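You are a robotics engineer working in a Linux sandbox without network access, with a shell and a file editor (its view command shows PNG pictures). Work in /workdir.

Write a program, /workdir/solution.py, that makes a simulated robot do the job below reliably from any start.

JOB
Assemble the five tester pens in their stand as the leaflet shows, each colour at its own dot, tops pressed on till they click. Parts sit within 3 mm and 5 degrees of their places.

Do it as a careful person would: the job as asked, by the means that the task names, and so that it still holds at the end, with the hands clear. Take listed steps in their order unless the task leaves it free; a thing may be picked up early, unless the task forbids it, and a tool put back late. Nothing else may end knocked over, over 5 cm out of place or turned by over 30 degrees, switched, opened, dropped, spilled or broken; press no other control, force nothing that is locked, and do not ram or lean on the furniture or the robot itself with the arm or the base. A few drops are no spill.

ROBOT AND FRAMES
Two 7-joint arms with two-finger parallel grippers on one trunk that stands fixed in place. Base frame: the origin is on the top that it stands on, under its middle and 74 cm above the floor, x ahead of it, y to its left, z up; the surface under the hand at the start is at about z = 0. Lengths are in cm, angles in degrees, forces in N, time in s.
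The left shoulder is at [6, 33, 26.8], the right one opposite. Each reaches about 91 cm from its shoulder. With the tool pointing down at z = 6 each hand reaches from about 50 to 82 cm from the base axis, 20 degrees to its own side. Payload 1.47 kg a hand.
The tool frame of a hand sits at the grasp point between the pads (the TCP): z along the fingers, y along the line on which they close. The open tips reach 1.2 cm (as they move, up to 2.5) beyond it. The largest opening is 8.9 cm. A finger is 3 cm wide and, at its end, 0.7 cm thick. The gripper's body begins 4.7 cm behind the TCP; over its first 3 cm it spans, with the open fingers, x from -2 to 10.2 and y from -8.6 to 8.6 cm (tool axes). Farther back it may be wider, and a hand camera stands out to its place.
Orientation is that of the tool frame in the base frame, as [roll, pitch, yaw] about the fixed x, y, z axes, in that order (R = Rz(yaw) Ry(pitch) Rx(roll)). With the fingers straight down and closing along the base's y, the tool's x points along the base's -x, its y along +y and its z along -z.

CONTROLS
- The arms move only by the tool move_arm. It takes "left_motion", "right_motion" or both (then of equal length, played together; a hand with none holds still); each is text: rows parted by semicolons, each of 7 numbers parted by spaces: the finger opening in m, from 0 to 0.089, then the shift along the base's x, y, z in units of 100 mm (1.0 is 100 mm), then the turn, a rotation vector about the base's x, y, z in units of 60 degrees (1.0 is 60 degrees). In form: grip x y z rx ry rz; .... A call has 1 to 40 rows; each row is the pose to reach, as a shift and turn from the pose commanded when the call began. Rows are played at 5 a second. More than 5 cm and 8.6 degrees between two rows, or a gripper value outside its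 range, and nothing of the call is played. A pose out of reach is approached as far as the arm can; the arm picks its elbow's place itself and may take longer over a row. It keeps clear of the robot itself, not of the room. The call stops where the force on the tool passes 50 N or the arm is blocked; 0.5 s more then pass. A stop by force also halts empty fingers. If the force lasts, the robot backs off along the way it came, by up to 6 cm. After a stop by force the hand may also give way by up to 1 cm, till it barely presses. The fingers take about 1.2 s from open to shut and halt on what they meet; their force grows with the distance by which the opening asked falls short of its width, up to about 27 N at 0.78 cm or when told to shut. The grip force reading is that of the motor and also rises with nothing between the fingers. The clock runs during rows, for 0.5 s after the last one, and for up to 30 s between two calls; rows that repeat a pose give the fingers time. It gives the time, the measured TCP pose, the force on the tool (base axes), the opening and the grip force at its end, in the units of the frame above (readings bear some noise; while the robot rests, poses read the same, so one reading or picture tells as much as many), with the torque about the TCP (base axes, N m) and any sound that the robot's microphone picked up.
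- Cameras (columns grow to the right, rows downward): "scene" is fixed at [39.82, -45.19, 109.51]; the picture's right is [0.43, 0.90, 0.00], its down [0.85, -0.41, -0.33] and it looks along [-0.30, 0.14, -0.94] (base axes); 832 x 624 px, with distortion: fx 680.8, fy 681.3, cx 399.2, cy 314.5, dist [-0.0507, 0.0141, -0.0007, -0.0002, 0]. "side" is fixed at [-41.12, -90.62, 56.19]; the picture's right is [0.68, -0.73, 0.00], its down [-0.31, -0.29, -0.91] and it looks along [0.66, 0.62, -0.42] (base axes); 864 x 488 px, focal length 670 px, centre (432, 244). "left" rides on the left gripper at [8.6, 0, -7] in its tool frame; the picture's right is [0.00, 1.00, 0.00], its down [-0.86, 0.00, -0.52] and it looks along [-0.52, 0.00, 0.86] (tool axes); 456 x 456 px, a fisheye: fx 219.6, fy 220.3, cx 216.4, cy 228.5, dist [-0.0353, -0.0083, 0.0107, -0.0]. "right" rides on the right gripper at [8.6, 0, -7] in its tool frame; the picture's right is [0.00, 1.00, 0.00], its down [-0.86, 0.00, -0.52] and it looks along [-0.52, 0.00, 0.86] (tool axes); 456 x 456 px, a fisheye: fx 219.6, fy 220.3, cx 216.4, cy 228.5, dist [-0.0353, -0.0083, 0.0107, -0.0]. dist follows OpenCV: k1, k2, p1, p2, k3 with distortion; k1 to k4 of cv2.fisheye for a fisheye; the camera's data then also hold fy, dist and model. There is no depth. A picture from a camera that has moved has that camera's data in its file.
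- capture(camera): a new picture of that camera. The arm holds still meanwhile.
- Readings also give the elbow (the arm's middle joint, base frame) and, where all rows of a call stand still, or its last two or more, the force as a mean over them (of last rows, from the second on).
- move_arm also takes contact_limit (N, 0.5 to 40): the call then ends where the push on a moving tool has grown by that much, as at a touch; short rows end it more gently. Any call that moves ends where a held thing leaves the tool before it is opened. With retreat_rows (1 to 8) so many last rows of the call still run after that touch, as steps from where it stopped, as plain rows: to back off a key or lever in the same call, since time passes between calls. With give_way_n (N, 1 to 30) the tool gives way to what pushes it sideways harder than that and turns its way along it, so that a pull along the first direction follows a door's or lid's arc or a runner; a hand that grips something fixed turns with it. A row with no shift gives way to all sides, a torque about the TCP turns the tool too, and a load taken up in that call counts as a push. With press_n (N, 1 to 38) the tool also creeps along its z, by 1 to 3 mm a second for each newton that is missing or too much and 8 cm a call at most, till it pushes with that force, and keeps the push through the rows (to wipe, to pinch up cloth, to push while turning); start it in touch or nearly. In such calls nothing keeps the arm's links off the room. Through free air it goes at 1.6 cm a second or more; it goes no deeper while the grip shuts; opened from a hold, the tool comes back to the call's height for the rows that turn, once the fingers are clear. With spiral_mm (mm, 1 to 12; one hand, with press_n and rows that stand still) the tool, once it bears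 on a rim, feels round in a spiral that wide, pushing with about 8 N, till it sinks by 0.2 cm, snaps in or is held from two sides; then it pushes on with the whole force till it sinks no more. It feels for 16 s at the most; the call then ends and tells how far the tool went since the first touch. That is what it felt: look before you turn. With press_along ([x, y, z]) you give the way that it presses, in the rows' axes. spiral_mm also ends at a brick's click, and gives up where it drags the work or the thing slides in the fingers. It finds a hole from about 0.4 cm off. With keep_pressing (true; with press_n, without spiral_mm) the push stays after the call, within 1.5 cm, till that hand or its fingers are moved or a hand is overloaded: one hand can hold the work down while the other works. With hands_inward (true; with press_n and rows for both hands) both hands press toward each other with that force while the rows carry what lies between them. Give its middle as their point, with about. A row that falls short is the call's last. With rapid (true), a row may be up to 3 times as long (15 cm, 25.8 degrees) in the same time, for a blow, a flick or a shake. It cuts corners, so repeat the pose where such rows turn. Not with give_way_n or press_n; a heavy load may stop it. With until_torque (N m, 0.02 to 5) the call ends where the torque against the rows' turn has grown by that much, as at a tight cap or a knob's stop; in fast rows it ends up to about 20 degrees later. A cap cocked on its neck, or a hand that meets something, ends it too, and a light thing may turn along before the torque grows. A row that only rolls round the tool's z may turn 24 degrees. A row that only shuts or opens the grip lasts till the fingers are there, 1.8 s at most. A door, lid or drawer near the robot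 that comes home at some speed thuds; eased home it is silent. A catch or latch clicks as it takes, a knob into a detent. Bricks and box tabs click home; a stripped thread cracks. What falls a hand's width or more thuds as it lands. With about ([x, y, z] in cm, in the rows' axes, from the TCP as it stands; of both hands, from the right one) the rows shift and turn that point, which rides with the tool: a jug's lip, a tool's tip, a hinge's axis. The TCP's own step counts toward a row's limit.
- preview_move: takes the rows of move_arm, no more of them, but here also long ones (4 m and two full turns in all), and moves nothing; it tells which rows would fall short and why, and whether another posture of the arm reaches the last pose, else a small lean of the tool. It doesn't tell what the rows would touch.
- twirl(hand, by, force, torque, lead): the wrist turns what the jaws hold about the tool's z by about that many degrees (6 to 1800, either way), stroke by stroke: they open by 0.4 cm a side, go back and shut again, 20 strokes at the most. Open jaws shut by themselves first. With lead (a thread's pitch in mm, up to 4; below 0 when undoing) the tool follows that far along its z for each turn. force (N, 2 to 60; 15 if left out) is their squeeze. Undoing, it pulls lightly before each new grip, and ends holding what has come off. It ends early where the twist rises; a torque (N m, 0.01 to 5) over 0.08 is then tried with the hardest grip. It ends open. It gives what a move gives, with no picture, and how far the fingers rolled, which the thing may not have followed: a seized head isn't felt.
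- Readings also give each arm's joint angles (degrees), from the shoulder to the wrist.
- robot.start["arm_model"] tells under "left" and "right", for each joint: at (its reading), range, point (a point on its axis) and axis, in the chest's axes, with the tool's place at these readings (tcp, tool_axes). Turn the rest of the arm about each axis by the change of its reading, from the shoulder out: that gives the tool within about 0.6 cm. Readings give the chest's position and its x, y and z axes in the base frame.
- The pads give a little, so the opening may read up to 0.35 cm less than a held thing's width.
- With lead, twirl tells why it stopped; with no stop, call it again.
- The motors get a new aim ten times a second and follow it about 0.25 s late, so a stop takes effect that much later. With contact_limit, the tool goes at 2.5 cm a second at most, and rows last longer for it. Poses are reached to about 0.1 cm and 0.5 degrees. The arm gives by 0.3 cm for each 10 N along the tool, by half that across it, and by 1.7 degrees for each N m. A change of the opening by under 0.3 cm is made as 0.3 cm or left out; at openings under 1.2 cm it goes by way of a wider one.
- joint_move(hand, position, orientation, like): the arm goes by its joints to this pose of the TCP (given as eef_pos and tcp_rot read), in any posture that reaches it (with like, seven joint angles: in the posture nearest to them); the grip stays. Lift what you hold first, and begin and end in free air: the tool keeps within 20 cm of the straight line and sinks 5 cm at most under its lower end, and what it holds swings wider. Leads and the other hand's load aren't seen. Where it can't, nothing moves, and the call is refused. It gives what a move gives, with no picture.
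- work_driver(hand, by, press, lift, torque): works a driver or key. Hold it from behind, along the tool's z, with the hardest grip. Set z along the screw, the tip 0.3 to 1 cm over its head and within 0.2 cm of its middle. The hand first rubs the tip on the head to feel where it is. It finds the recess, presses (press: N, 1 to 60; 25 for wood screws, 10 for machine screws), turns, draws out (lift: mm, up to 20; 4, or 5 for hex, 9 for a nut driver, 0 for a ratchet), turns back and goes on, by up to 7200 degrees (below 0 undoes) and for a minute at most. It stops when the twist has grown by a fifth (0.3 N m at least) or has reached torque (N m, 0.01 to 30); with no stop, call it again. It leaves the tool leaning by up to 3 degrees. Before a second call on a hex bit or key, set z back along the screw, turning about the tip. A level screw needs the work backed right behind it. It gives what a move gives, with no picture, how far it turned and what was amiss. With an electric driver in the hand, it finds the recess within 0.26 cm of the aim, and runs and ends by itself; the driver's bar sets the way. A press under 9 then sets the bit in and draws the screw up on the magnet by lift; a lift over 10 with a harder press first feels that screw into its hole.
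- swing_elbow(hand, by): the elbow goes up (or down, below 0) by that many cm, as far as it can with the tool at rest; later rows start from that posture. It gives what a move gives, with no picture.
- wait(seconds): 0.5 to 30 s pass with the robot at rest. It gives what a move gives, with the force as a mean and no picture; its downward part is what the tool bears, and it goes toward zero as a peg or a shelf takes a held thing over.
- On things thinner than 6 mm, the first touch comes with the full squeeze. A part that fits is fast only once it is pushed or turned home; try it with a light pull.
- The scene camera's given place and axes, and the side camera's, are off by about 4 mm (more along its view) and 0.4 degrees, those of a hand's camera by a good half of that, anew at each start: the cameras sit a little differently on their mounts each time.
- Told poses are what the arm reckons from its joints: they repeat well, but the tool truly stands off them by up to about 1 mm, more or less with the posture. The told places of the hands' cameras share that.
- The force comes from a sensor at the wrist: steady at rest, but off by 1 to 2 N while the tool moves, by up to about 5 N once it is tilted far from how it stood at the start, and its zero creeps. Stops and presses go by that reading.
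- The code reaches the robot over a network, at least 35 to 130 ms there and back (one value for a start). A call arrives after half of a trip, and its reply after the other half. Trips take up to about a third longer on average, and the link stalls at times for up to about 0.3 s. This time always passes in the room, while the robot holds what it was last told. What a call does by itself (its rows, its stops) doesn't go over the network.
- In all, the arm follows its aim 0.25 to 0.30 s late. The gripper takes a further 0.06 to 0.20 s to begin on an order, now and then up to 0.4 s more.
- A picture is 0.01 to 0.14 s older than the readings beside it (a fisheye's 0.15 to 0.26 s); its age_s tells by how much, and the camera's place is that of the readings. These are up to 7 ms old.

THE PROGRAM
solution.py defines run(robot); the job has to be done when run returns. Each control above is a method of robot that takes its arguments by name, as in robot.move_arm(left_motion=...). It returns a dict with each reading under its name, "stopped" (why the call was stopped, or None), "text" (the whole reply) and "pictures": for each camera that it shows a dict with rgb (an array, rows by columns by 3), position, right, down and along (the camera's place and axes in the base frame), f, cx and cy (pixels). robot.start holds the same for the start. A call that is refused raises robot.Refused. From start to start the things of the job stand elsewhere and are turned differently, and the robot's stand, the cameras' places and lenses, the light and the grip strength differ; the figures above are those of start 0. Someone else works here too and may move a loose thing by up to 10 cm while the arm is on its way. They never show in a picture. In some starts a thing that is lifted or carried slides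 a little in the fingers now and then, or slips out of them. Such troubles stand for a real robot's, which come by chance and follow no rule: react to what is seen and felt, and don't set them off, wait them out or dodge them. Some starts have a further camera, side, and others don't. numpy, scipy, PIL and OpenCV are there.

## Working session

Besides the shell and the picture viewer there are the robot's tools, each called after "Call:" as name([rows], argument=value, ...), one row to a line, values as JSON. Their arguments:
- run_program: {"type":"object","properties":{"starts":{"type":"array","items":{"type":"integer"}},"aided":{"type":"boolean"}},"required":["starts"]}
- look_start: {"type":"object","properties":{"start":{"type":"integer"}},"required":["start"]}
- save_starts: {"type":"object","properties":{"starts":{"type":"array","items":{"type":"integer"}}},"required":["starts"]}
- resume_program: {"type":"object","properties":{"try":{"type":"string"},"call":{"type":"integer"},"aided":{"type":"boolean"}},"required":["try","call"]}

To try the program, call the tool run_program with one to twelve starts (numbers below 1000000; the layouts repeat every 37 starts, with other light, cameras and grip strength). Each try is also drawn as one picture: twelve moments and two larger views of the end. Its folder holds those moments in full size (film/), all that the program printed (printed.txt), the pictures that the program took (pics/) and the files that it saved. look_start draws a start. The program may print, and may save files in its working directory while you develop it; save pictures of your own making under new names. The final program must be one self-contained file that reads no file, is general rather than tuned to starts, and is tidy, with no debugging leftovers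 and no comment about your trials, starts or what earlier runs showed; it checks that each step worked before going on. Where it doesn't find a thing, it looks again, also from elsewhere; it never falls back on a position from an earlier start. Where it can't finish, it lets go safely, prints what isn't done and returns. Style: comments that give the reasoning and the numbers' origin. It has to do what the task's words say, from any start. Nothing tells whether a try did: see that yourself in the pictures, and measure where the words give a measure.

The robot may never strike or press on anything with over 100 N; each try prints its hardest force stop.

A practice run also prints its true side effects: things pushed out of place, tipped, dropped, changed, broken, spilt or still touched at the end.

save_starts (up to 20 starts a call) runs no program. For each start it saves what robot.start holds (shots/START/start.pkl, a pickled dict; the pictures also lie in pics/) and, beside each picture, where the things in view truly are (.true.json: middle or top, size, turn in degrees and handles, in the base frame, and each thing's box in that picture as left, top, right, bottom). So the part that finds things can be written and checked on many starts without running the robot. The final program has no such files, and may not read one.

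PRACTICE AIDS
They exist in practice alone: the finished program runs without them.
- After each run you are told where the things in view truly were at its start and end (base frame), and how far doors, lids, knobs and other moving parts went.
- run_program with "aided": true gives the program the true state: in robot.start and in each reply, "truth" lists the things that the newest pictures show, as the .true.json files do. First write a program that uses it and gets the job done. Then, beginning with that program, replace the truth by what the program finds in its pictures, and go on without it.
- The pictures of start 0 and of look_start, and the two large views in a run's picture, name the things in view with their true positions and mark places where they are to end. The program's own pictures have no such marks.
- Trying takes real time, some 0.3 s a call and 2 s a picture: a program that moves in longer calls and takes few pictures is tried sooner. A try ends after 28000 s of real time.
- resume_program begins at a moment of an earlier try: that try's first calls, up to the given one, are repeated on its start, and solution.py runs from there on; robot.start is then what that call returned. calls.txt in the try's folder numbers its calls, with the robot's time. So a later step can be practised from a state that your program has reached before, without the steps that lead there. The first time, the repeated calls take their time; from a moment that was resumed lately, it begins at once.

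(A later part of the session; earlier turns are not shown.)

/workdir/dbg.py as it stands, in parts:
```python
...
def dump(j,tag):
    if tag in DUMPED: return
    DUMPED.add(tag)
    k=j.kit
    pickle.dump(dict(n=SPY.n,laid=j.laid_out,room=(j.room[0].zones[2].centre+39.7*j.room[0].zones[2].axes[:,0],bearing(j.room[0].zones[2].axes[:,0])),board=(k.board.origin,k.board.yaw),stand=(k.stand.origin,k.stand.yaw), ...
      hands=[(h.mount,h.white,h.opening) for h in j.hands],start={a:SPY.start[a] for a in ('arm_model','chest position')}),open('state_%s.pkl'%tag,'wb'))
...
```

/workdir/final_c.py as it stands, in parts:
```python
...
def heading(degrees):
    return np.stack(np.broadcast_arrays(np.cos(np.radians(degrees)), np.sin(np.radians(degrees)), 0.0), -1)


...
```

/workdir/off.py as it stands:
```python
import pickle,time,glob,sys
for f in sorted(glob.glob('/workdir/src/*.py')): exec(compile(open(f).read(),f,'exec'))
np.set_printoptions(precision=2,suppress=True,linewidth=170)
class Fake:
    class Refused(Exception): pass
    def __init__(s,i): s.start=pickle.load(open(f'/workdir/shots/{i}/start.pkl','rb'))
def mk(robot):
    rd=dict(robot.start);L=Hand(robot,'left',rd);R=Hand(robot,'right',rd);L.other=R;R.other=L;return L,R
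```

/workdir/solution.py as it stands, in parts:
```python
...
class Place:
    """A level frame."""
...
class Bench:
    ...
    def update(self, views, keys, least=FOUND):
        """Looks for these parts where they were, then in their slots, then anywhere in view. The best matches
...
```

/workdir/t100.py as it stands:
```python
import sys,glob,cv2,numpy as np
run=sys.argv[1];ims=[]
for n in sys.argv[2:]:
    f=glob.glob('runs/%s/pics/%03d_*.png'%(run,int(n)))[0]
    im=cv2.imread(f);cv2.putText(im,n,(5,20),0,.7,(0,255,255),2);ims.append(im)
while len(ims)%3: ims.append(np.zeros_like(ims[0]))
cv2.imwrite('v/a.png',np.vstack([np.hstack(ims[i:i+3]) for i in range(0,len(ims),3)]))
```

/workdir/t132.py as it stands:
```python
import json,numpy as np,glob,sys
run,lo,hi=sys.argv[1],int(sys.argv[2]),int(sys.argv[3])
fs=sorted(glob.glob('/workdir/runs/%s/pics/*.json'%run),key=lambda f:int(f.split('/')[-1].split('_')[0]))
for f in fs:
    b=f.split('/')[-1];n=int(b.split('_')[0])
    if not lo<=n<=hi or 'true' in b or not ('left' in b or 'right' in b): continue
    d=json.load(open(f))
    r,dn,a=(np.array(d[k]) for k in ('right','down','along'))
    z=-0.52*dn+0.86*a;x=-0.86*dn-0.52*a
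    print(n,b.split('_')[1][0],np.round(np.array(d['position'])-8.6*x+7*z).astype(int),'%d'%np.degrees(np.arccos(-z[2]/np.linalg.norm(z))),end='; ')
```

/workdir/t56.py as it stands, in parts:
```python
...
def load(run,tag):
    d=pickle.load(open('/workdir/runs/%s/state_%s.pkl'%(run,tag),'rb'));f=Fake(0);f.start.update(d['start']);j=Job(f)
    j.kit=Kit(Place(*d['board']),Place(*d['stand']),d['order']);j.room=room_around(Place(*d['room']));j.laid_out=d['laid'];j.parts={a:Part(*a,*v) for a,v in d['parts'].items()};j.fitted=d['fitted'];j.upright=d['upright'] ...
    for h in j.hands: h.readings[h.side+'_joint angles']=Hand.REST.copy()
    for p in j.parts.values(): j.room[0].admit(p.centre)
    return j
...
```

View /workdir/v/a.png

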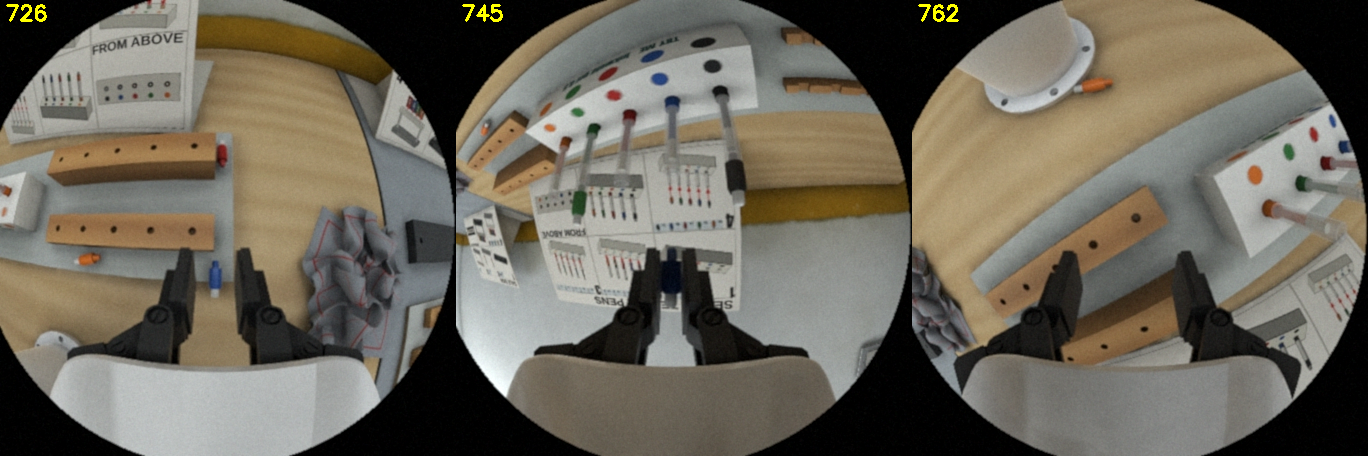

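```bash
cd /workdir; grep Setback runs/07[3-7]*/printed.txt | sed 's/runs.//; s/.printed.txt:Setback://' | cut -c1-90; for s in 626 627 630; do echo $s; python3 t132.py 089_start$s 400 2000; echo; done
```

```text
076_start600 the fingers met something on their way down
076_start600 the fingers met something on their way down
076_start607 the fingers met something on their way down
076_start611 the left hand was stopped short
077_start613 the fingers missed the red top
077_start613 the fingers met something on their way down
077_start616 the left arm was stopped on its way
077_start616 the red top slipped from the fingers
077_start616 the red top is not to be seen
077_start616 the red top is not to be seen
077_start616 the red top is not to be seen
077_start617 the right arm was stopped on its way
077_start617 the orange top slipped from the fingers
077_start618 the left arm did not arrive
077_start618 the right arm was stopped on its way
077_start618 the orange top slipped from the fingers
077_start618 the orange top is not to be seen
077_start618 the orange top is not to be seen
077_start618 the orange top is not to be seen
626
415 r [ 26 -49  21] 0; 424 r [ 22 -10  30] 0; 427 r [ 10 -13  20] 33; 437 r [ 27 -36  21] 19; 445 r [21 -5 30] 19; 455 r [ 20 -56  10] 17; 458 r [ 29 -47  10] 17; 467 l [ 18 -36  14] 14; 475 l [ 22 -22  22] 14; 479 l [14 -9 22] 26; 493 l [ 18 -32  14] 14; 502 l [ 22 -18  22] 14; 505 l [14 -9 22] 27; 522 l [ 18 -40  14] 15; 534 l [22 -6 22] 14; 537 l [15 -9 22] 26; 552 r [ 15 -53  12] 24; 562 r [ 11 -57  10] 17; 565 r [ 19 -55  13] 17; 568 r [  6 -55  10] 36; 572 r [ 15 -53  12] 9; 586 r [ 13 -59   9] 17; 589 r [ 18 -57  13] 10; 593 r [ 17 -59  13] 15; 600 r [ 20 -56  11] 30; 611 r [ 19 -14  21] 59; 614 r [ 22 -13  24] 4; 634 r [ 18 -57  10] 17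; 638 r [ 23 -53  12] 0; 651 r [ 13 -59   9] 17; 656 r [ 20 -57  11] 38; 668 r [ 19 -10  21] 51; 678 r [ 19 -13  24] 19; 681 r [ 23 -13  24] 12; 685 r [ 24 -17  24] 16; 
627
400 l [22 10 30] 0; 411 l [ 26 -16  21] 0; 420 l [22 14 30] 0; 431 l [12 -9 10] 17; 434 l [ 20 -21  10] 17; 437 l [ 18 -18  10] 17; 442 l [ 18 -12  14] 0; 450 l [22  1 22] 0; 454 l [21  9 24] 9; 466 l [ 19 -11  10] 17; 471 l [ 18 -25  14] 0; 479 l [22 10 22] 0; 491 l [ 18 -18  10] 17; 496 l [ 21 -23  12] 0; 516 l [ 20 -22  10] 17; 522 l [28 42  9] 17; 529 l [28 48 11] 0; 539 l [20 14 21] 90; 545 l [22  5 24] 0; 573 l [ 19 -13  10] 17; 579 l [15 -8 12] 0; 600 l [27 48  9] 17; 604 l [24 52 11] 29; 617 l [23 -5 21] 59; 621 l [22  5 24] 0; 641 l [ 20 -22  10] 17; 645 l [ 18 -19  10] 17; 648 l [ 21 -23  14] 10; 651 l [ 19 -18  12] 20; 655 l [ 21 -24  11] 0; 678 l [22 51  9] 17; 683 l [28 49 13] 10; 686 l [28 42 12] 23; 697 r [27 47 11] 38; 707 r [19  6 21] 52; 717 r [19  6 24] 17; 720 r [23  7 24] 12; 723 r [22  5 24] 8; 
630
401 r [ 36 -39  21] 0; 409 r [32  0 30] 0; 412 r [20 -4 20] 34; 421 r [ 35 -26  21] 0; 429 r [31  4 30] 0; 432 r [20 -3 20] 33; 442 r [ 30 -37  10] 17; 445 r [ 32 -27  10] 17; 450 r [ 28 -26  14] 14; 457 r [ 32 -12  22] 14; 460 r [22  0 21] 31; 476 l [ 27 -22  14] 0; 484 l [32 -8 22] 0; 487 l [21 -1 21] 32; 500 l [ 27 -30  14] 0; 511 l [31  4 22] 0; 514 l [21 -1 21] 32; 528 l [ 27 -30  10] 17; 532 l [ 31 -33  12] 0; 549 l [ 15 -15   9] 17; 552 l [ 18 -20  11] 0; 563 l [30  1 21] 90; 568 l [23  1 21] 29; 590 l [ 25 -38  10] 17; 593 l [ 26 -42   7] 36; 602 r [ 23 -51  11] 0; 610 r [ 29 -48   9] 17; 615 r [ 30 -49  11] 24; 618 r [ 29 -49  12] 14; 623 r [ 23 -51  11] 0; 632 r [ 29 -48   9] 17; 637 r [ 30 -48  11] 28; 640 r [ 29 -49  12] 14; 643 r [ 23 -51  11] 0; 649 r [ 29 -48   9] 17;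 652 r [ 30 -46  10] 31; 655 r [ 29 -49  12] 14; 660 r [ 25 -51  11] 0; 675 r [ 31 -49   9] 17; 678 r [ 37 -48  13] 8; 682 r [ 33 -49  12] 19; 685 r [ 36 -47  11] 30; 695 r [29 -4 21] 59; 705 r [29 -5 24] 17; 708 r [32 -4 24] 9; 712 r [25 -4 23] 21; 
```

```bash
cd /workdir; python3 t100.py 089_start630 590 602 610 623 643 660
```

```text
(no output)
```

View /workdir/v/a.png

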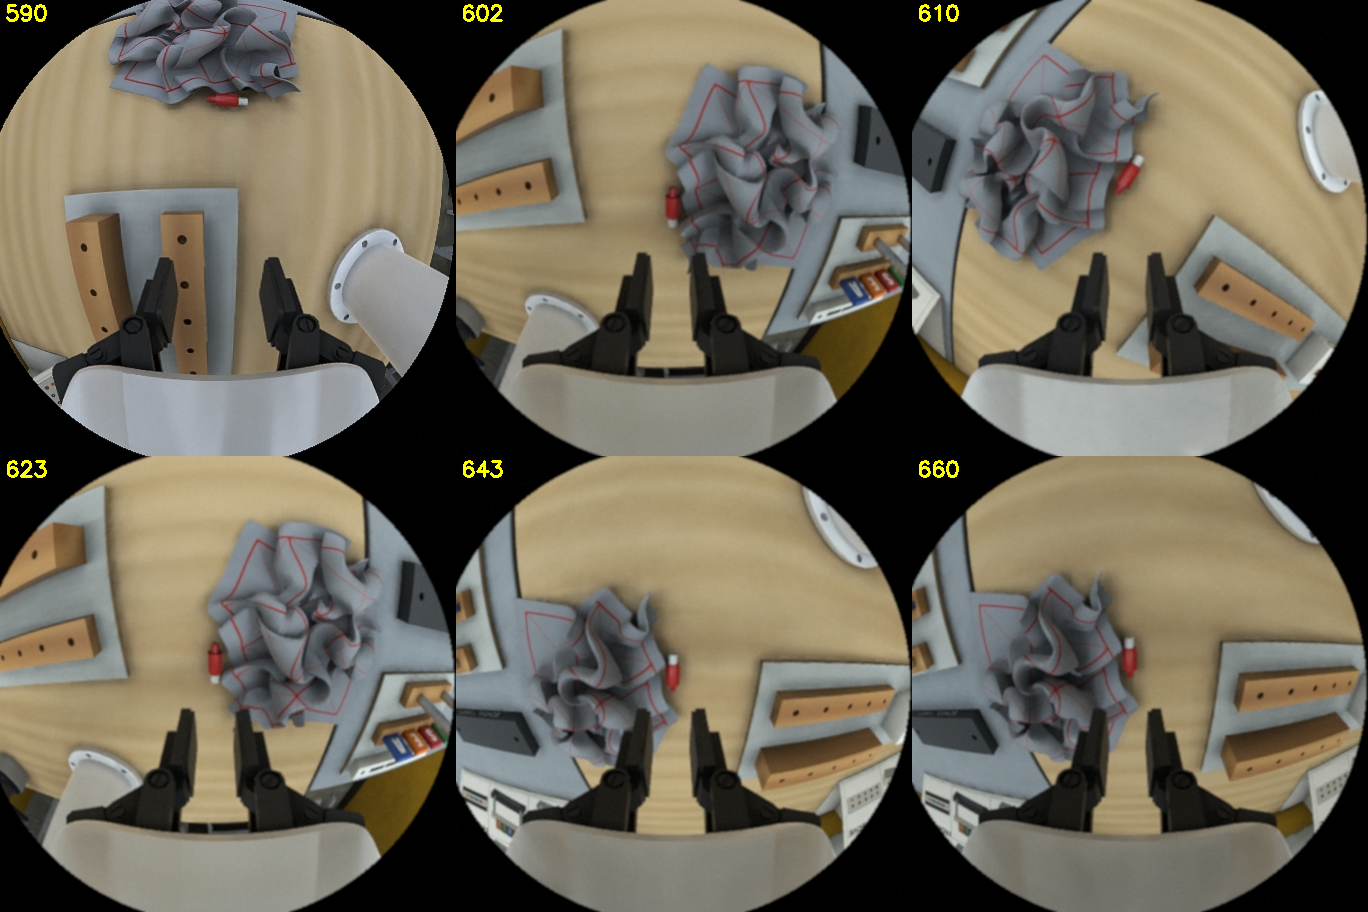

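```bash
cd /workdir; python3 t132.py 089_start625 230 2400 | cut -c1-6000
```

```text
337 r [ 26 -51  21] 20; 349 r [ 23 -28  30] 20; 356 r [ 10 -18  20] 33; 359 r [ 11 -15  20] 34; 362 r [ 11 -15  20] 33; 384 r [ 13 -14  21] 29; 388 r [15 10 16] 17; 391 r [15  1 16] 17; 397 r [ 27 -20  16] 17; 403 r [ 20 -43  16] 17; 406 r [ 18 -52  16] 17; 409 r [ 16 -61  16] 17; 533 l [ 13 -14  21] 29; 538 l [ 23 -22  24] 11; 542 l [ 22 -15  23] 17; 545 l [ 22 -20  24] 0; 549 l [27 11 16] 17; 552 l [27  3 16] 17; 556 l [ 27 -19  16] 17; 562 l [ 25 -32  16] 17; 568 r [ 18 -52  16] 17; 571 r [ 16 -61  16] 17; 699 r [ 24 -50  23] 6; 703 r [ 27 -37  22] 6; 707 r [ 26 -46  21] 19; 716 r [ 23 -20  30] 19; 721 r [  7 -18  17] 50; 726 r [ 11 -15  20] 34; 729 r [ 11 -15  20] 33; 743 r [ 25 -53  21] 0; 753 r [ 21 -15  30] 0; 756 r [ 11 -16  21] 32; 759 r [ 12 -17  21] 29; 762 r [ 11 -15  20] 34; 774 r [ 12 -15  21] 31; 777 r [15 10 16] 17; 780 r [15  2 16] 17; 783 r [ 16 -16  16] 17; 792 r [ 26 -32  16] 17; 797 r [ 18 -52  16] 17; 800 r [ 16 -61  16] 17; 887 l [ 13 -14  21] 29; 892 l [ 23 -22  24] 10; 896 l [ 22 -15  23] 17; 899 l [ 22 -20  24] 0; 903 l [27 11 16] 17; 906 l [27  2 16] 17; 909 l [ 27 -19  16] 17; 915 l [ 26 -32  16] 17; 921 r [ 18 -52  16] 17; 924 r [ 17 -62  16] 17; 1002 r [ 24 -50  23] 6; 1006 r [ 26 -42  21] 20; 1015 r [ 23 -12  30] 20; 1020 r [ 10 -18  20] 33; 1023 r [ 10 -19  20] 33; 1026 r [ 11 -15  20] 34; 1036 r [ 13 -14  21] 29; 1039 r [15 10 16] 17; 1042 r [15  1 16] 17; 1047 r [ 27 -19  16] 17; 1052 r [ 21 -43  16] 17; 1055 r [ 18 -52  16] 17; 1059 r [ 16 -61  16] 17; 1114 l [ 13 -14  21] 29; 1119 l [ 23 -22  24] 11; 1123 l [ 22 -15  23] 17; 1126 l [ 22 -20  24] 1; 1130 l [27 11 16] 17; 1133 l [27  1 16] 17; 1136 l [ 27 -20  16] 17; 1140 l [ 26 -32  16] 17; 1146 r [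 18 -52  16] 17; 1149 r [ 16 -61  16] 17; 1200 l [ 25 -31  21] 16; 1204 l [ 25 -48  20] 40; 1212 l [ 22 -26  29] 40; 1216 l [ 14 -14  22] 26; 1230 l [ 25 -36  21] 20; 1237 l [ 22 -22  30] 20; 1315 r [ 16 -47  10] 17; 1318 r [ 22 -38  10] 17; 1323 r [ 18 -63   9] 17; 1326 r [ 19 -55  10] 17; 1329 r [ 18 -55  10] 17; 1334 r [ 23 -62  11] 30; 1346 r [ 22 -18  24] 4; 1350 r [ 29 -63  17] 17; 1353 r [ 28 -64   9] 17; 1356 r [ 32 -60  13] 9; 1360 r [ 25 -63  10] 31; 1364 r [ 31 -59  11] 38; 1374 r [ 22 -17  21] 52; 1378 r [ 22 -20  24] 0; 1404 r [ 15 -14  22] 26; 1408 r [ 23 -21  24] 10; 1412 r [ 12 -16  21] 31; 1415 r [16  8 16] 17; 1419 r [15  1 16] 17; 1422 r [ 16 -16  16] 17; 1428 r [ 24 -42  16] 17; 1431 r [ 23 -52  16] 17; 1434 r [ 20 -63  16] 17; 1529 r [ 19 -47  10] 17; 1532 r [ 22 -40  10] 17; 1535 r [ 22 -55  10] 17; 1538 r [ 21 -55  10] 17; 1549 r [ 17 -53  10] 17; 1552 r [ 18 -50  10] 17; 1570 r [ 17 -56  10] 17; 1573 r [ 20 -54  13] 19; 1577 r [ 13 -56  10] 35; 1591 r [ 21 -60  10] 17; 1594 r [ 20 -60  10] 17; 1606 r [ 20 -60  10] 17; 1609 r [ 21 -59  10] 17; 1612 r [ 27 -58  14] 9; 1616 r [ 28 -57  14] 9; 1620 r [ 25 -57  12] 0; 1634 r [ 29 -62   9] 17; 1639 r [ 23 -62  10] 17; 1642 r [ 31 -59  14] 11; 1645 r [ 21 -59  10] 35; 1650 r [ 23 -62  11] 0; 1662 r [23 -9 21] 90; 1666 r [ 17 -14  22] 26; 1682 r [ 29 -58  12] 0; 1696 r [ 21 -61   9] 17; 1699 r [ 20 -63  12] 19; 1706 r [ 15 -64  13] 8; 1713 r [ 16 -63  11] 37; 1732 r [ 21 -15  21] 52; 1735 r [ 21 -15  23] 16; 1755 r [ 14 -59  10] 17; 1758 r [ 19 -59  14] 13; 1761 r [  9 -58   9] 43; 1771 r [ 13 -61  10] 17; 1774 r [ 19 -60  13] 9; 1777 r [  9 -58   8] 42; 1783 r [ 19 -60  11] 0; 1799 r [  9 -63   9] 17; 1802 r [ 14 -64  13] 10; 1805 r [  5 -62   8] 43; 1816 r [ 24 -20  24] 1; 1820 r [ 24 -31  20] 38; 1824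 r [ 21 -17  24] 12; 1827 r [23  5 16] 17; 1830 r [28  0 16] 17; 1835 r [ 17 -18  16] 17; 1841 r [ 26 -43  16] 17; 1844 r [ 25 -53  16] 17; 1847 r [ 22 -63  16] 17; 1899 r [ 25 -39  10] 17; 1908 r [ 22 -34  12] 9; 1926 r [ 19 -62   9] 17; 1930 r [ 26 -61  13] 10; 1934 r [ 25 -59  13] 15; 1938 r [ 26 -63  11] 0; 1948 r [ 24 -23  21] 89; 1954 r [ 25 -20  24] 2; 1969 r [ 15 -62  11] 0; 1978 r [ 26 -30  21] 90; 1984 r [ 25 -20  24] 2; 2014 r [ 21 -16  23] 25; 2017 r [ 26 -19  24] 10; 2022 r [ 26 -20  24] 9; 2048 r [ 21 -16  23] 25; 2051 r [ 26 -19  24] 10; 2054 r [ 29 -25  22] 26; 
```

```bash
cd /workdir; md5sum solution.py final_c.py; python3 t100.py 089_start625 349 356 359 362 384 533 721 726 729
```

```text
6c9bd315d2e83e055cbe8f84d6112e02  solution.py
6c9bd315d2e83e055cbe8f84d6112e02  final_c.py
```

View /workdir/v/a.png

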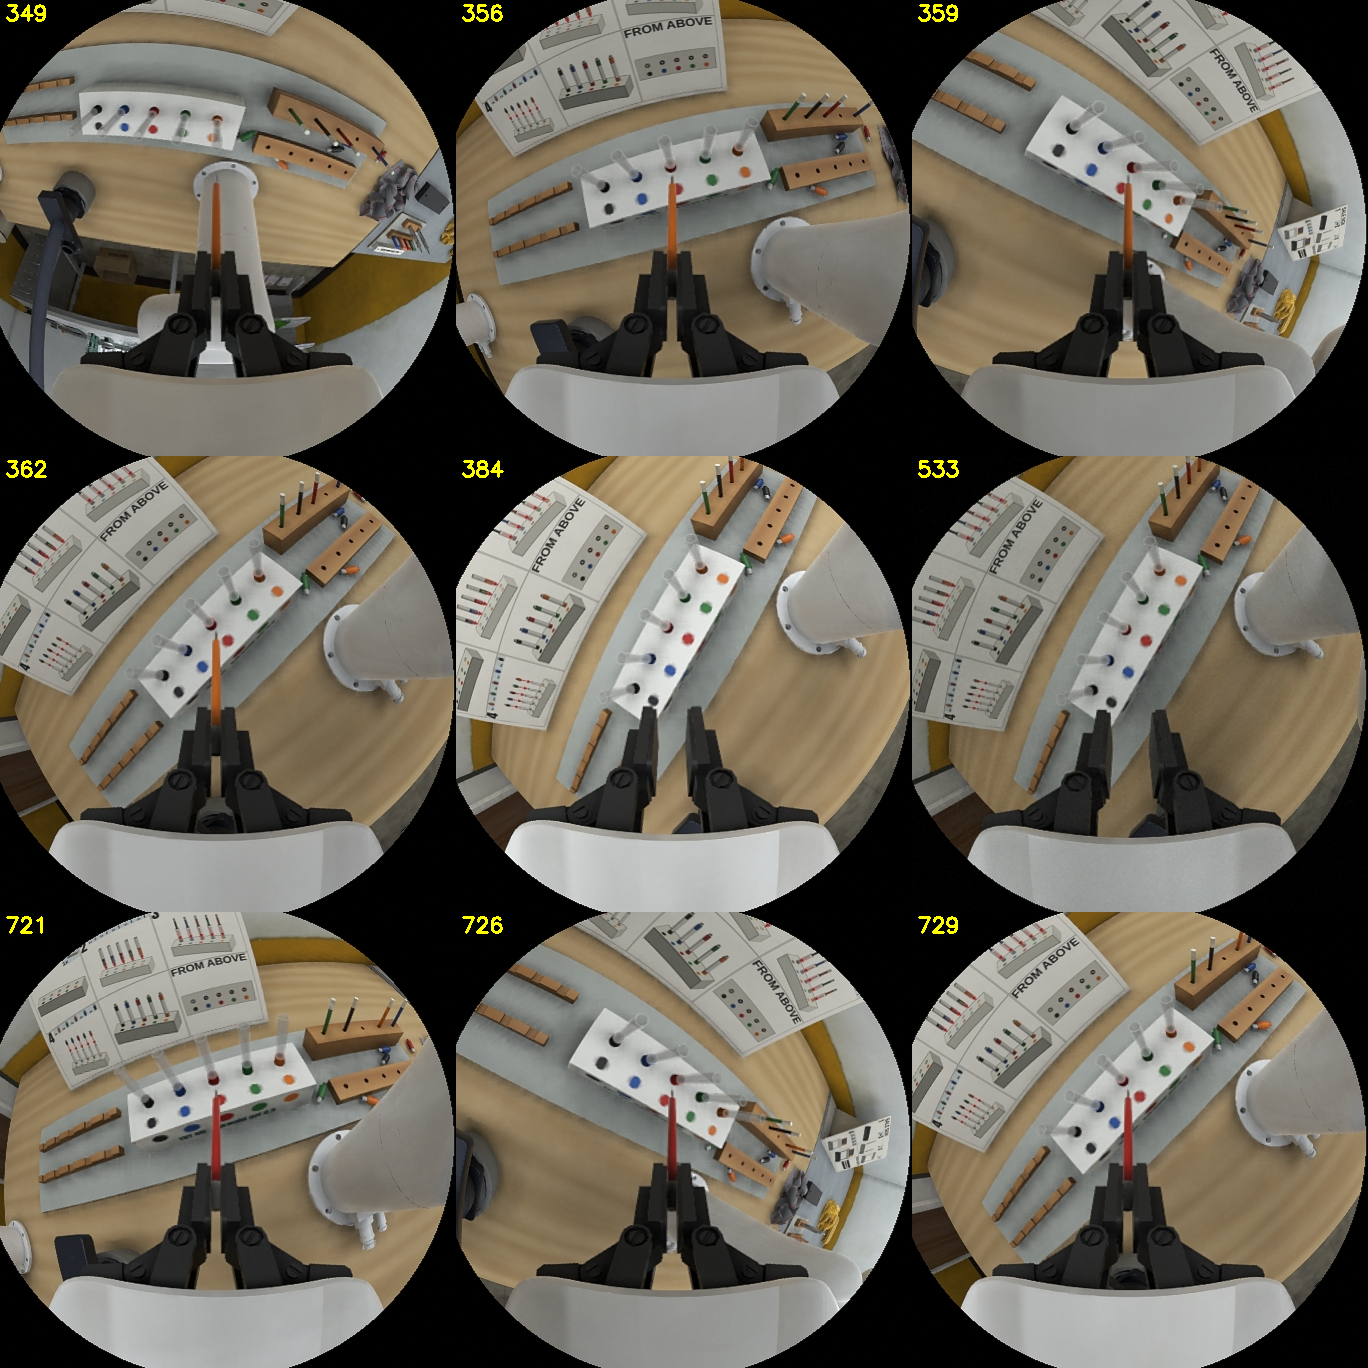

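```bash
cd /workdir; sed -n '/^def locate_stand/,/^def /p' src/60_seeing.py; grep -n "^def \|^class " src/60_seeing.py
```

```text
def locate_stand(view, kit, rough, solids):
    """The stand's exact place near a rough one, from one calibrated view. None unless three discs show there,
    two of them dots of the right colours."""
    pixels = rough and disc_pixels(view, rough, solids)
    if not pixels or len(pixels) < 3:
        return None
    fit = least_squares(lambda x: disc_errors([view], [pixels], rough.moved(np.insert(x, 2, 0))), np.zeros(3),
                        loss='soft_l1', f_scale=2)
    stand = rough.moved(np.insert(fit.x, 2, 0))
    colours = dot_colours([view], stand)[range(5), [COLOURS.index(colour) for colour in kit.order]]
    return stand if np.count_nonzero(colours > 0.4) >= 2 and np.median(np.abs(fit.fun)) < 4 else None


def board_pattern(points):
7:def gripper_outline(position, R, opening):
16:class View:
106:def chart(views, colour, points, solids=(), unseen=0.0, part=None):
116:def matches(image, points, pitch, size, pattern, yaws, count=1):
134:def stand_pattern(points):
139:def find_stand(views, around, reach):
151:def dot_colours(views, stand):
157:def disc_pixels(view, stand, solids):
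175:def disc_errors(views, pixels, stand):
181:def calibrate(views, stand):
199:def stand_white(views, stand):
204:def locate_stand(view, kit, rough, solids):
217:def board_pattern(points):
223:def find_board(views, stand):
231:def refine_board(views, kit):
259:def best_board(views, kit, guesses):
274:def silhouette(part, eye, rays, start, blur):
290:class Window:
316:def windows(views, part, solids, margin):
322:def likeness(views, part, solids):
333:def fit_part(views, part, solids, spread, axes=np.eye(3)):
350:def clutter(views, part, kit):
360:def settle(views, part, kit, solids):
381:def propped(views, part, solids):
391:def lying_guesses(views, kind, colour, kit):
```

```bash
cd /workdir; cat > t133.py <<'P'
import glob,re,pickle,numpy as np,collections,sys
from off import *
np.set_printoptions(precision=1,suppress=True)
out=[]
for f in sorted(glob.glob('runs/*/all.txt')):
    if int(f[5:8])<int(sys.argv[1]) or f[5:8] in('071','072'): continue
    if 'inj' in open(f.replace('all.txt','solution.py')).read()[-3000:]: continue
    P=[(int(m.group(1)),m.group(2),m.group(3)) for m in re.finditer(r'#(\d+) push . (\[.*?\]) (\[.*?\]) f 4',open(f.replace('all.txt','printed.txt')).read())]
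    if not P: continue
    try: log=pickle.load(open(f.replace('all.txt','log.pkl'),'rb'))
    except Exception: continue
    for n,style,way in P:
        way=np.array([float(v) for v in way.strip('[]').split()])
        before={};after={};kit=None
        for e in log:
            if e['n']<n: before.update({k:v for k,v in e['truth'].items() if 'top' in k});kit=e['kit'] or kit
        for e in [e for e in log if e['n']>n][:1]:
            after.update({k:v for k,v in e['truth'].items() if 'top' in k})
        if kit is None: kit=[e for e in log if e['kit']][0]['kit']
        B=Place(kit[0],kit[1])
        for k in after:
            if k in before:
                a,b=np.array(before[k]['centre']),np.array(after[k]['centre'])
                if np.linalg.norm(a-b)>1: out.append((f[5:-8],n,k,(a-B.origin)@B.axes,(b-B.origin)@B.axes,way,style,before[k]['yaw'],after[k]['yaw']))
pickle.dump(out,open('sweeps.pkl','wb'))
def where(p):
    if abs(p[1])>38.5 or abs(p[0])>9: return 'table'
    if p[0]<-6 and p[1]<-15 and p[1]>-37: return 'ledge'
    if -2.5<p[0]<2 and -36.5<p[1]<-15.5: return 'channel'
    return 'board'
C=collections.defaultdict(list)
for o in out: C[where(o[3]),where(o[4])].append(o)
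for k,v in sorted(C.items()):
    ex=[np.linalg.norm((o[4]-o[3])[:2]-o[5]) for o in v]
    print(k,len(v),'excess',np.percentile(ex,[50,75,90,100]),'>4:',sum(e>4 for e in ex))
    for o,e in zip(v,ex):
        if e>5: print('    ',o[0],o[2],o[3][:2],o[4][:2],o[5],re.sub(' +',' ',o[6]))
P
OMP_NUM_THREADS=1 python3 t133.py 40 | cut -c1-140
```

```text
('board', 'board') 46 excess [ 5.8  9.7 11.4 20.4] >4: 29
     045_start144 green top [-6.2  5.8] [-0.2 -4.3] [-0.3  6.4] [ 5. 24. -90. 18.]
     046_start125 black top [-8.9 -4. ] [-0.2  8.5] [-0.  -5.9] [ 8.5 14. -90. -0.1]
     047_start131 black top [-0.1  8.5] [-0.1  8.5] [ 0.  -5.9] [ 8.5 0. 90. 10. ]
     047_start132 green top [-1.9 -3.6] [-0.3 -4.3] [ 0.  -6.4] [ 5. 24. -90. -0.1]
     047_start141 orange top [-7.5  5.5] [-0.3 -8.4] [ 0.3 -6.4] [ 8.5 0. 90. -0.1]
     048_start112 blue top [0.2 1.5] [-0.2  4.2] [-0.  -4.4] [ 5. 24. -90. -0.1]
     048_start118 orange top [-0.5  1.1] [-0.2 -8.4] [ 0.2 -3.9] [ 8.5 0. 90. -10. ]
     048_start123 black top [-6.5  5.9] [-0.2  8.4] [-0.  -4.9] [ 8.5 0. -90. -0.1]
     048_start131 black top [-0.1  8.4] [-0.1  8.5] [ 0.  -5.9] [ 8.5 0. 90. 0.1]
     048_start141 orange top [-7.5  5.4] [-0.3 -8.4] [ 0.3 -6.4] [ 8.5 0. 90. -0.1]
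     049_start135 black top [-0.1  3.1] [-0.2  8.5] [ 0.  -3.9] [ 8.5 0. 90. 0.1]
     053_start192 orange top [-0.7  1.1] [-0.4 -8.3] [ 0.2 -3.4] [ 5. 24. -90. 0.1]
     053_start217 black top [-5.4 -6. ] [-0.2  8.4] [-0.3  5.4] [ 5. 24. -90. 0.1]
     058_start229 orange top [-0.6  1.1] [-0.2 -8.4] [ 0.2 -3.9] [ 5. 24. -90. 0.1]
     058_start234 orange top [-7.6  5.2] [-0.1 -8.5] [ 0.2 -4.9] [ 8.5 0. 90. -10. ]
     058_start247 orange top [-7.9  5.2] [-0.2 -8.5] [ 0.  -6.4] [ 8.5 0. 90. 0.1]
     058_start252 orange top [-7.6  5.6] [-0.3 -8.4] [ 0.3 -6.4] [ 8.5 0. 90. -0.1]
     060_start333 blue top [ 0.1 -1.9] [-0.2  4.2] [ 0.3 -6.4] [ 5. 24. -90. -10.]
     060_start340 orange top [-0.7  1. ] [-0.2 -8.5] [ 0.2 -3.9] [ 5. 24. -90. 0.1]
     060_start353 black top [-0.3  8.3] [-0.3  8.4] [ 0.  -6.4] [ 8.5 0. 90. 0.1]
     060_start356 black top [0.7 0. ] [-0.2  8.4] [-0.  -6.4] [ 5.5 0. 90. 0.1]
     062_start382 orange top [-0.2  2.7] [-0.3 -8.3] [ 0.2 -4.9] [ 8.5 0. 90. -0.1]
     065_start419 black top [-8.   5.4] [-0.3  8.5] [-0.  -5.4] [ 8.5 0. 90. 0.1]
     065_start439 red top [0.4 1.3] [-0.2  0.1] [ 0.3 -6.4] [ 8.5 14. -90. 0.1]
     065_start440 orange top [-6.2  5.8] [-0.3 -8.4] [ 0.4 -6.4] [ 8.5 0. 90. -0.1]
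     078_start613 green top [-1.2 -4.2] [-0.2 -4.2] [ 0.  -6.4] [ 5. 24. -90. -0.1]
     078_start616 black top [-0.4  3. ] [-0.2  8.5] [ 0.  -3.9] [ 8.5 14. -90. -0.1]
('board', 'table') 12 excess [2.7 5.  5.5 7.5] >4: 5
     048_start123 red top [  0.7 -37.1] [ -0.4 -44.4] [-0.  -2.4] [ 8.5 0. -90. -0.1]
     048_start143 blue top [  0.5 -37.5] [ -0.7 -47.2] [ 0.1 -2.4] [ 8.5 14. -90. -10. ]
     054_start250 red top [ -2.  -37.2] [ -2.3 -45.1] [ 0.  -2.4] [ 5. 24. 90. 10.]
     058_start229 red top [ -1.8 -36.6] [  2.1 -43.3] [ 0.2 -3.4] [ 8.5 0. 90. -10. ]
('channel', 'board') 40 excess [1.  2.4 2.8 3.2] >4: 0
('channel', 'channel') 73 excess [1.6 2.8 3.4 4.3] >4: 5
('channel', 'table') 3 excess [0.9 1.1 1.3 1.3] >4: 0
('ledge', 'board') 7 excess [1.5 1.6 1.9 2.2] >4: 0
('ledge', 'ledge') 14 excess [1.7 2.6 4.2 5.4] >4: 2
     054_start261 black top [ -6.8 -20.1] [ -7.  -19.1] [-0.   6.4] [ 5. 24. -90. -18.]
('ledge', 'table') 2 excess [4.8 5.7 6.2 6.6] >4: 1
     060_start347 red top [ -7.3 -35.4] [ -7.4 -46.4] [-0.  -4.4] [ 8.5 14. 90. 0.1]
('table', 'board') 1 excess [18.7 18.7 18.7 18.7] >4: 1
     060_start347 black top [-10.3  -1.5] [-0.4  8.5] [-0.  -5.9] [ 8.5 14. -90. -10. ]
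('table', 'table') 6 excess [1.7 2.  2.1 2.2] >4: 0
```

```bash
cd /workdir; cat > t134.py <<'P'
import pickle,numpy as np
from off import *
out=pickle.load(open('sweeps.pkl','rb'))
rows=[]
for run,n,k,a,b,way,style,y0,y1 in out:
    if b[2]>3 or a[2]>1.2 or abs(way[1])<2: continue
    d=np.sign(way[1]);
    def ang(y):
        ax=heading(y+90);ax=ax*np.sign(ax[1]*d);return np.degrees(np.arcsin(ax[0]))
    rows.append(('L' if a[0]<-6 else 'C' if abs(a[1])<36.5 else 'E',a[0],ang(y0),abs(way[1]),b[0],ang(y1),a[1],b[1]))
for w in 'LC':
    R=sorted([r for r in rows if r[0]==w],key=lambda r:r[2])
    if w=='C': R=[r for r in R if abs(r[2])<50][::2]
    print(w,len(R))
    print('; '.join('x%.1f a%d d%.0f>x%.1f a%d'%r[1:6] for r in R))
P
OMP_NUM_THREADS=1 python3 t134.py
```

```text
L 28
x-7.9 a-79 d4>x-8.0 a0; x-7.3 a-40 d4>x-7.4 a83; x-7.5 a-39 d6>x-8.2 a88; x-7.5 a-38 d6>x-8.0 a86; x-7.2 a-38 d6>x-7.0 a-34; x-7.4 a-38 d6>x-8.2 a-90; x-7.0 a-34 d6>x-6.8 a-21; x-7.2 a-27 d6>x-7.6 a-81; x-7.1 a-27 d6>x-7.3 a-40; x-7.4 a-26 d6>x-8.7 a79; x-7.7 a-26 d6>x-7.9 a-88; x-7.1 a-24 d4>x-7.4 a-66; x-6.8 a-21 d6>x-7.0 a-32; x-8.0 a-10 d6>x-10.0 a-50; x-7.6 a-10 d6>x-8.1 a-30; x-7.7 a-10 d6>x-7.9 a-5; x-6.7 a-6 d6>x-6.7 a0; x-6.7 a-6 d6>x-7.9 a-79; x-13.0 a13 d2>x-12.8 a1; x-7.2 a26 d6>x-8.6 a29; x-7.1 a28 d6>x-6.8 a79; x-7.2 a29 d6>x-6.6 a0; x-7.2 a29 d6>x-7.1 a89; x-7.1 a29 d6>x-6.8 a83; x-15.5 a64 d2>x-15.0 a-2; x-13.6 a65 d2>x-13.6 a65; x-13.6 a65 d2>x-14.5 a-14; x-13.0 a85 d2>x-12.5 a5
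C 51
x0.3 a-47 d5>x-0.5 a-77; x0.5 a-46 d6>x0.5 a-47; x0.0 a-45 d5>x-0.5 a-85; x0.6 a-42 d3>x1.6 a70; x-0.7 a-41 d6>x-0.7 a-72; x0.2 a-41 d6>x-0.6 a-89; x-0.5 a-40 d4>x0.6 a-42; x-0.4 a-39 d6>x-0.5 a-86; x0.2 a-36 d6>x1.2 a-8; x-0.0 a-35 d6>x0.3 a-65; x-0.1 a-35 d6>x0.2 a-62; x0.8 a-33 d5>x0.6 a-43; x0.5 a-32 d6>x0.8 a-32; x0.6 a-32 d6>x0.7 a-33; x0.3 a-31 d5>x0.9 a-31; x0.8 a-31 d5>x1.7 a-59; x-1.7 a-22 d4>x-2.0 a-53; x-1.6 a-21 d4>x-1.9 a-53; x1.1 a-20 d4>x0.2 a-70; x1.1 a-20 d4>x0.2 a-72; x0.7 a-18 d6>x-0.7 a-86; x-0.4 a-17 d4>x-0.4 a-51; x-1.8 a-16 d4>x-2.9 a-40; x0.2 a-12 d3>x-0.6 a-66; x0.1 a-12 d4>x-0.7 a-57; x0.5 a-10 d6>x0.9 a-27; x0.7 a-10 d6>x1.2 a-8; x1.4 a-8 d6>x1.5 a-7; x-0.2 a-6 d6>x0.2 a5; x0.6 a-5 d6>x-0.9 a-59; x0.6 a-5 d6>x-0.8 a-57; x-0.6 a-3 d6>x-0.1 a0; x-0.7 a-3 d6>x-0.4 a-17; x-0.5 a-3 d6>x-0.1 a0; x-0.5 a-2 d6>x-0.0 a0; x-0.7 a-1 d4>x-1.8 a-3; x-0.2 a-1 d4>x0.2 a0; x-0.0 a0 d4>x0.0 a0; x-0.0 a0 d4>x0.2 a1; x-0.1 a0 d4>x0.1 a0; x0.6 a1 d6>x1.4 a1; x0.2 a5 d3>x0.3 a0; x-1.1 a15 d6>x-1.7 a-22; x-1.2 a15 d6>x-1.8 a-16; x-1.1 a15 d6>x-1.6 a-21; x-0.9 a16 d6>x-1.5 a-21; x0.8 a20 d6>x1.1 a21; x-1.0 a28 d6>x-0.8 a59; x-1.3 a29 d6>x-0.9 a58; x-1.2 a38 d6>x-0.8 a57; x0.5 a47 d6>x-1.2 a38
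```

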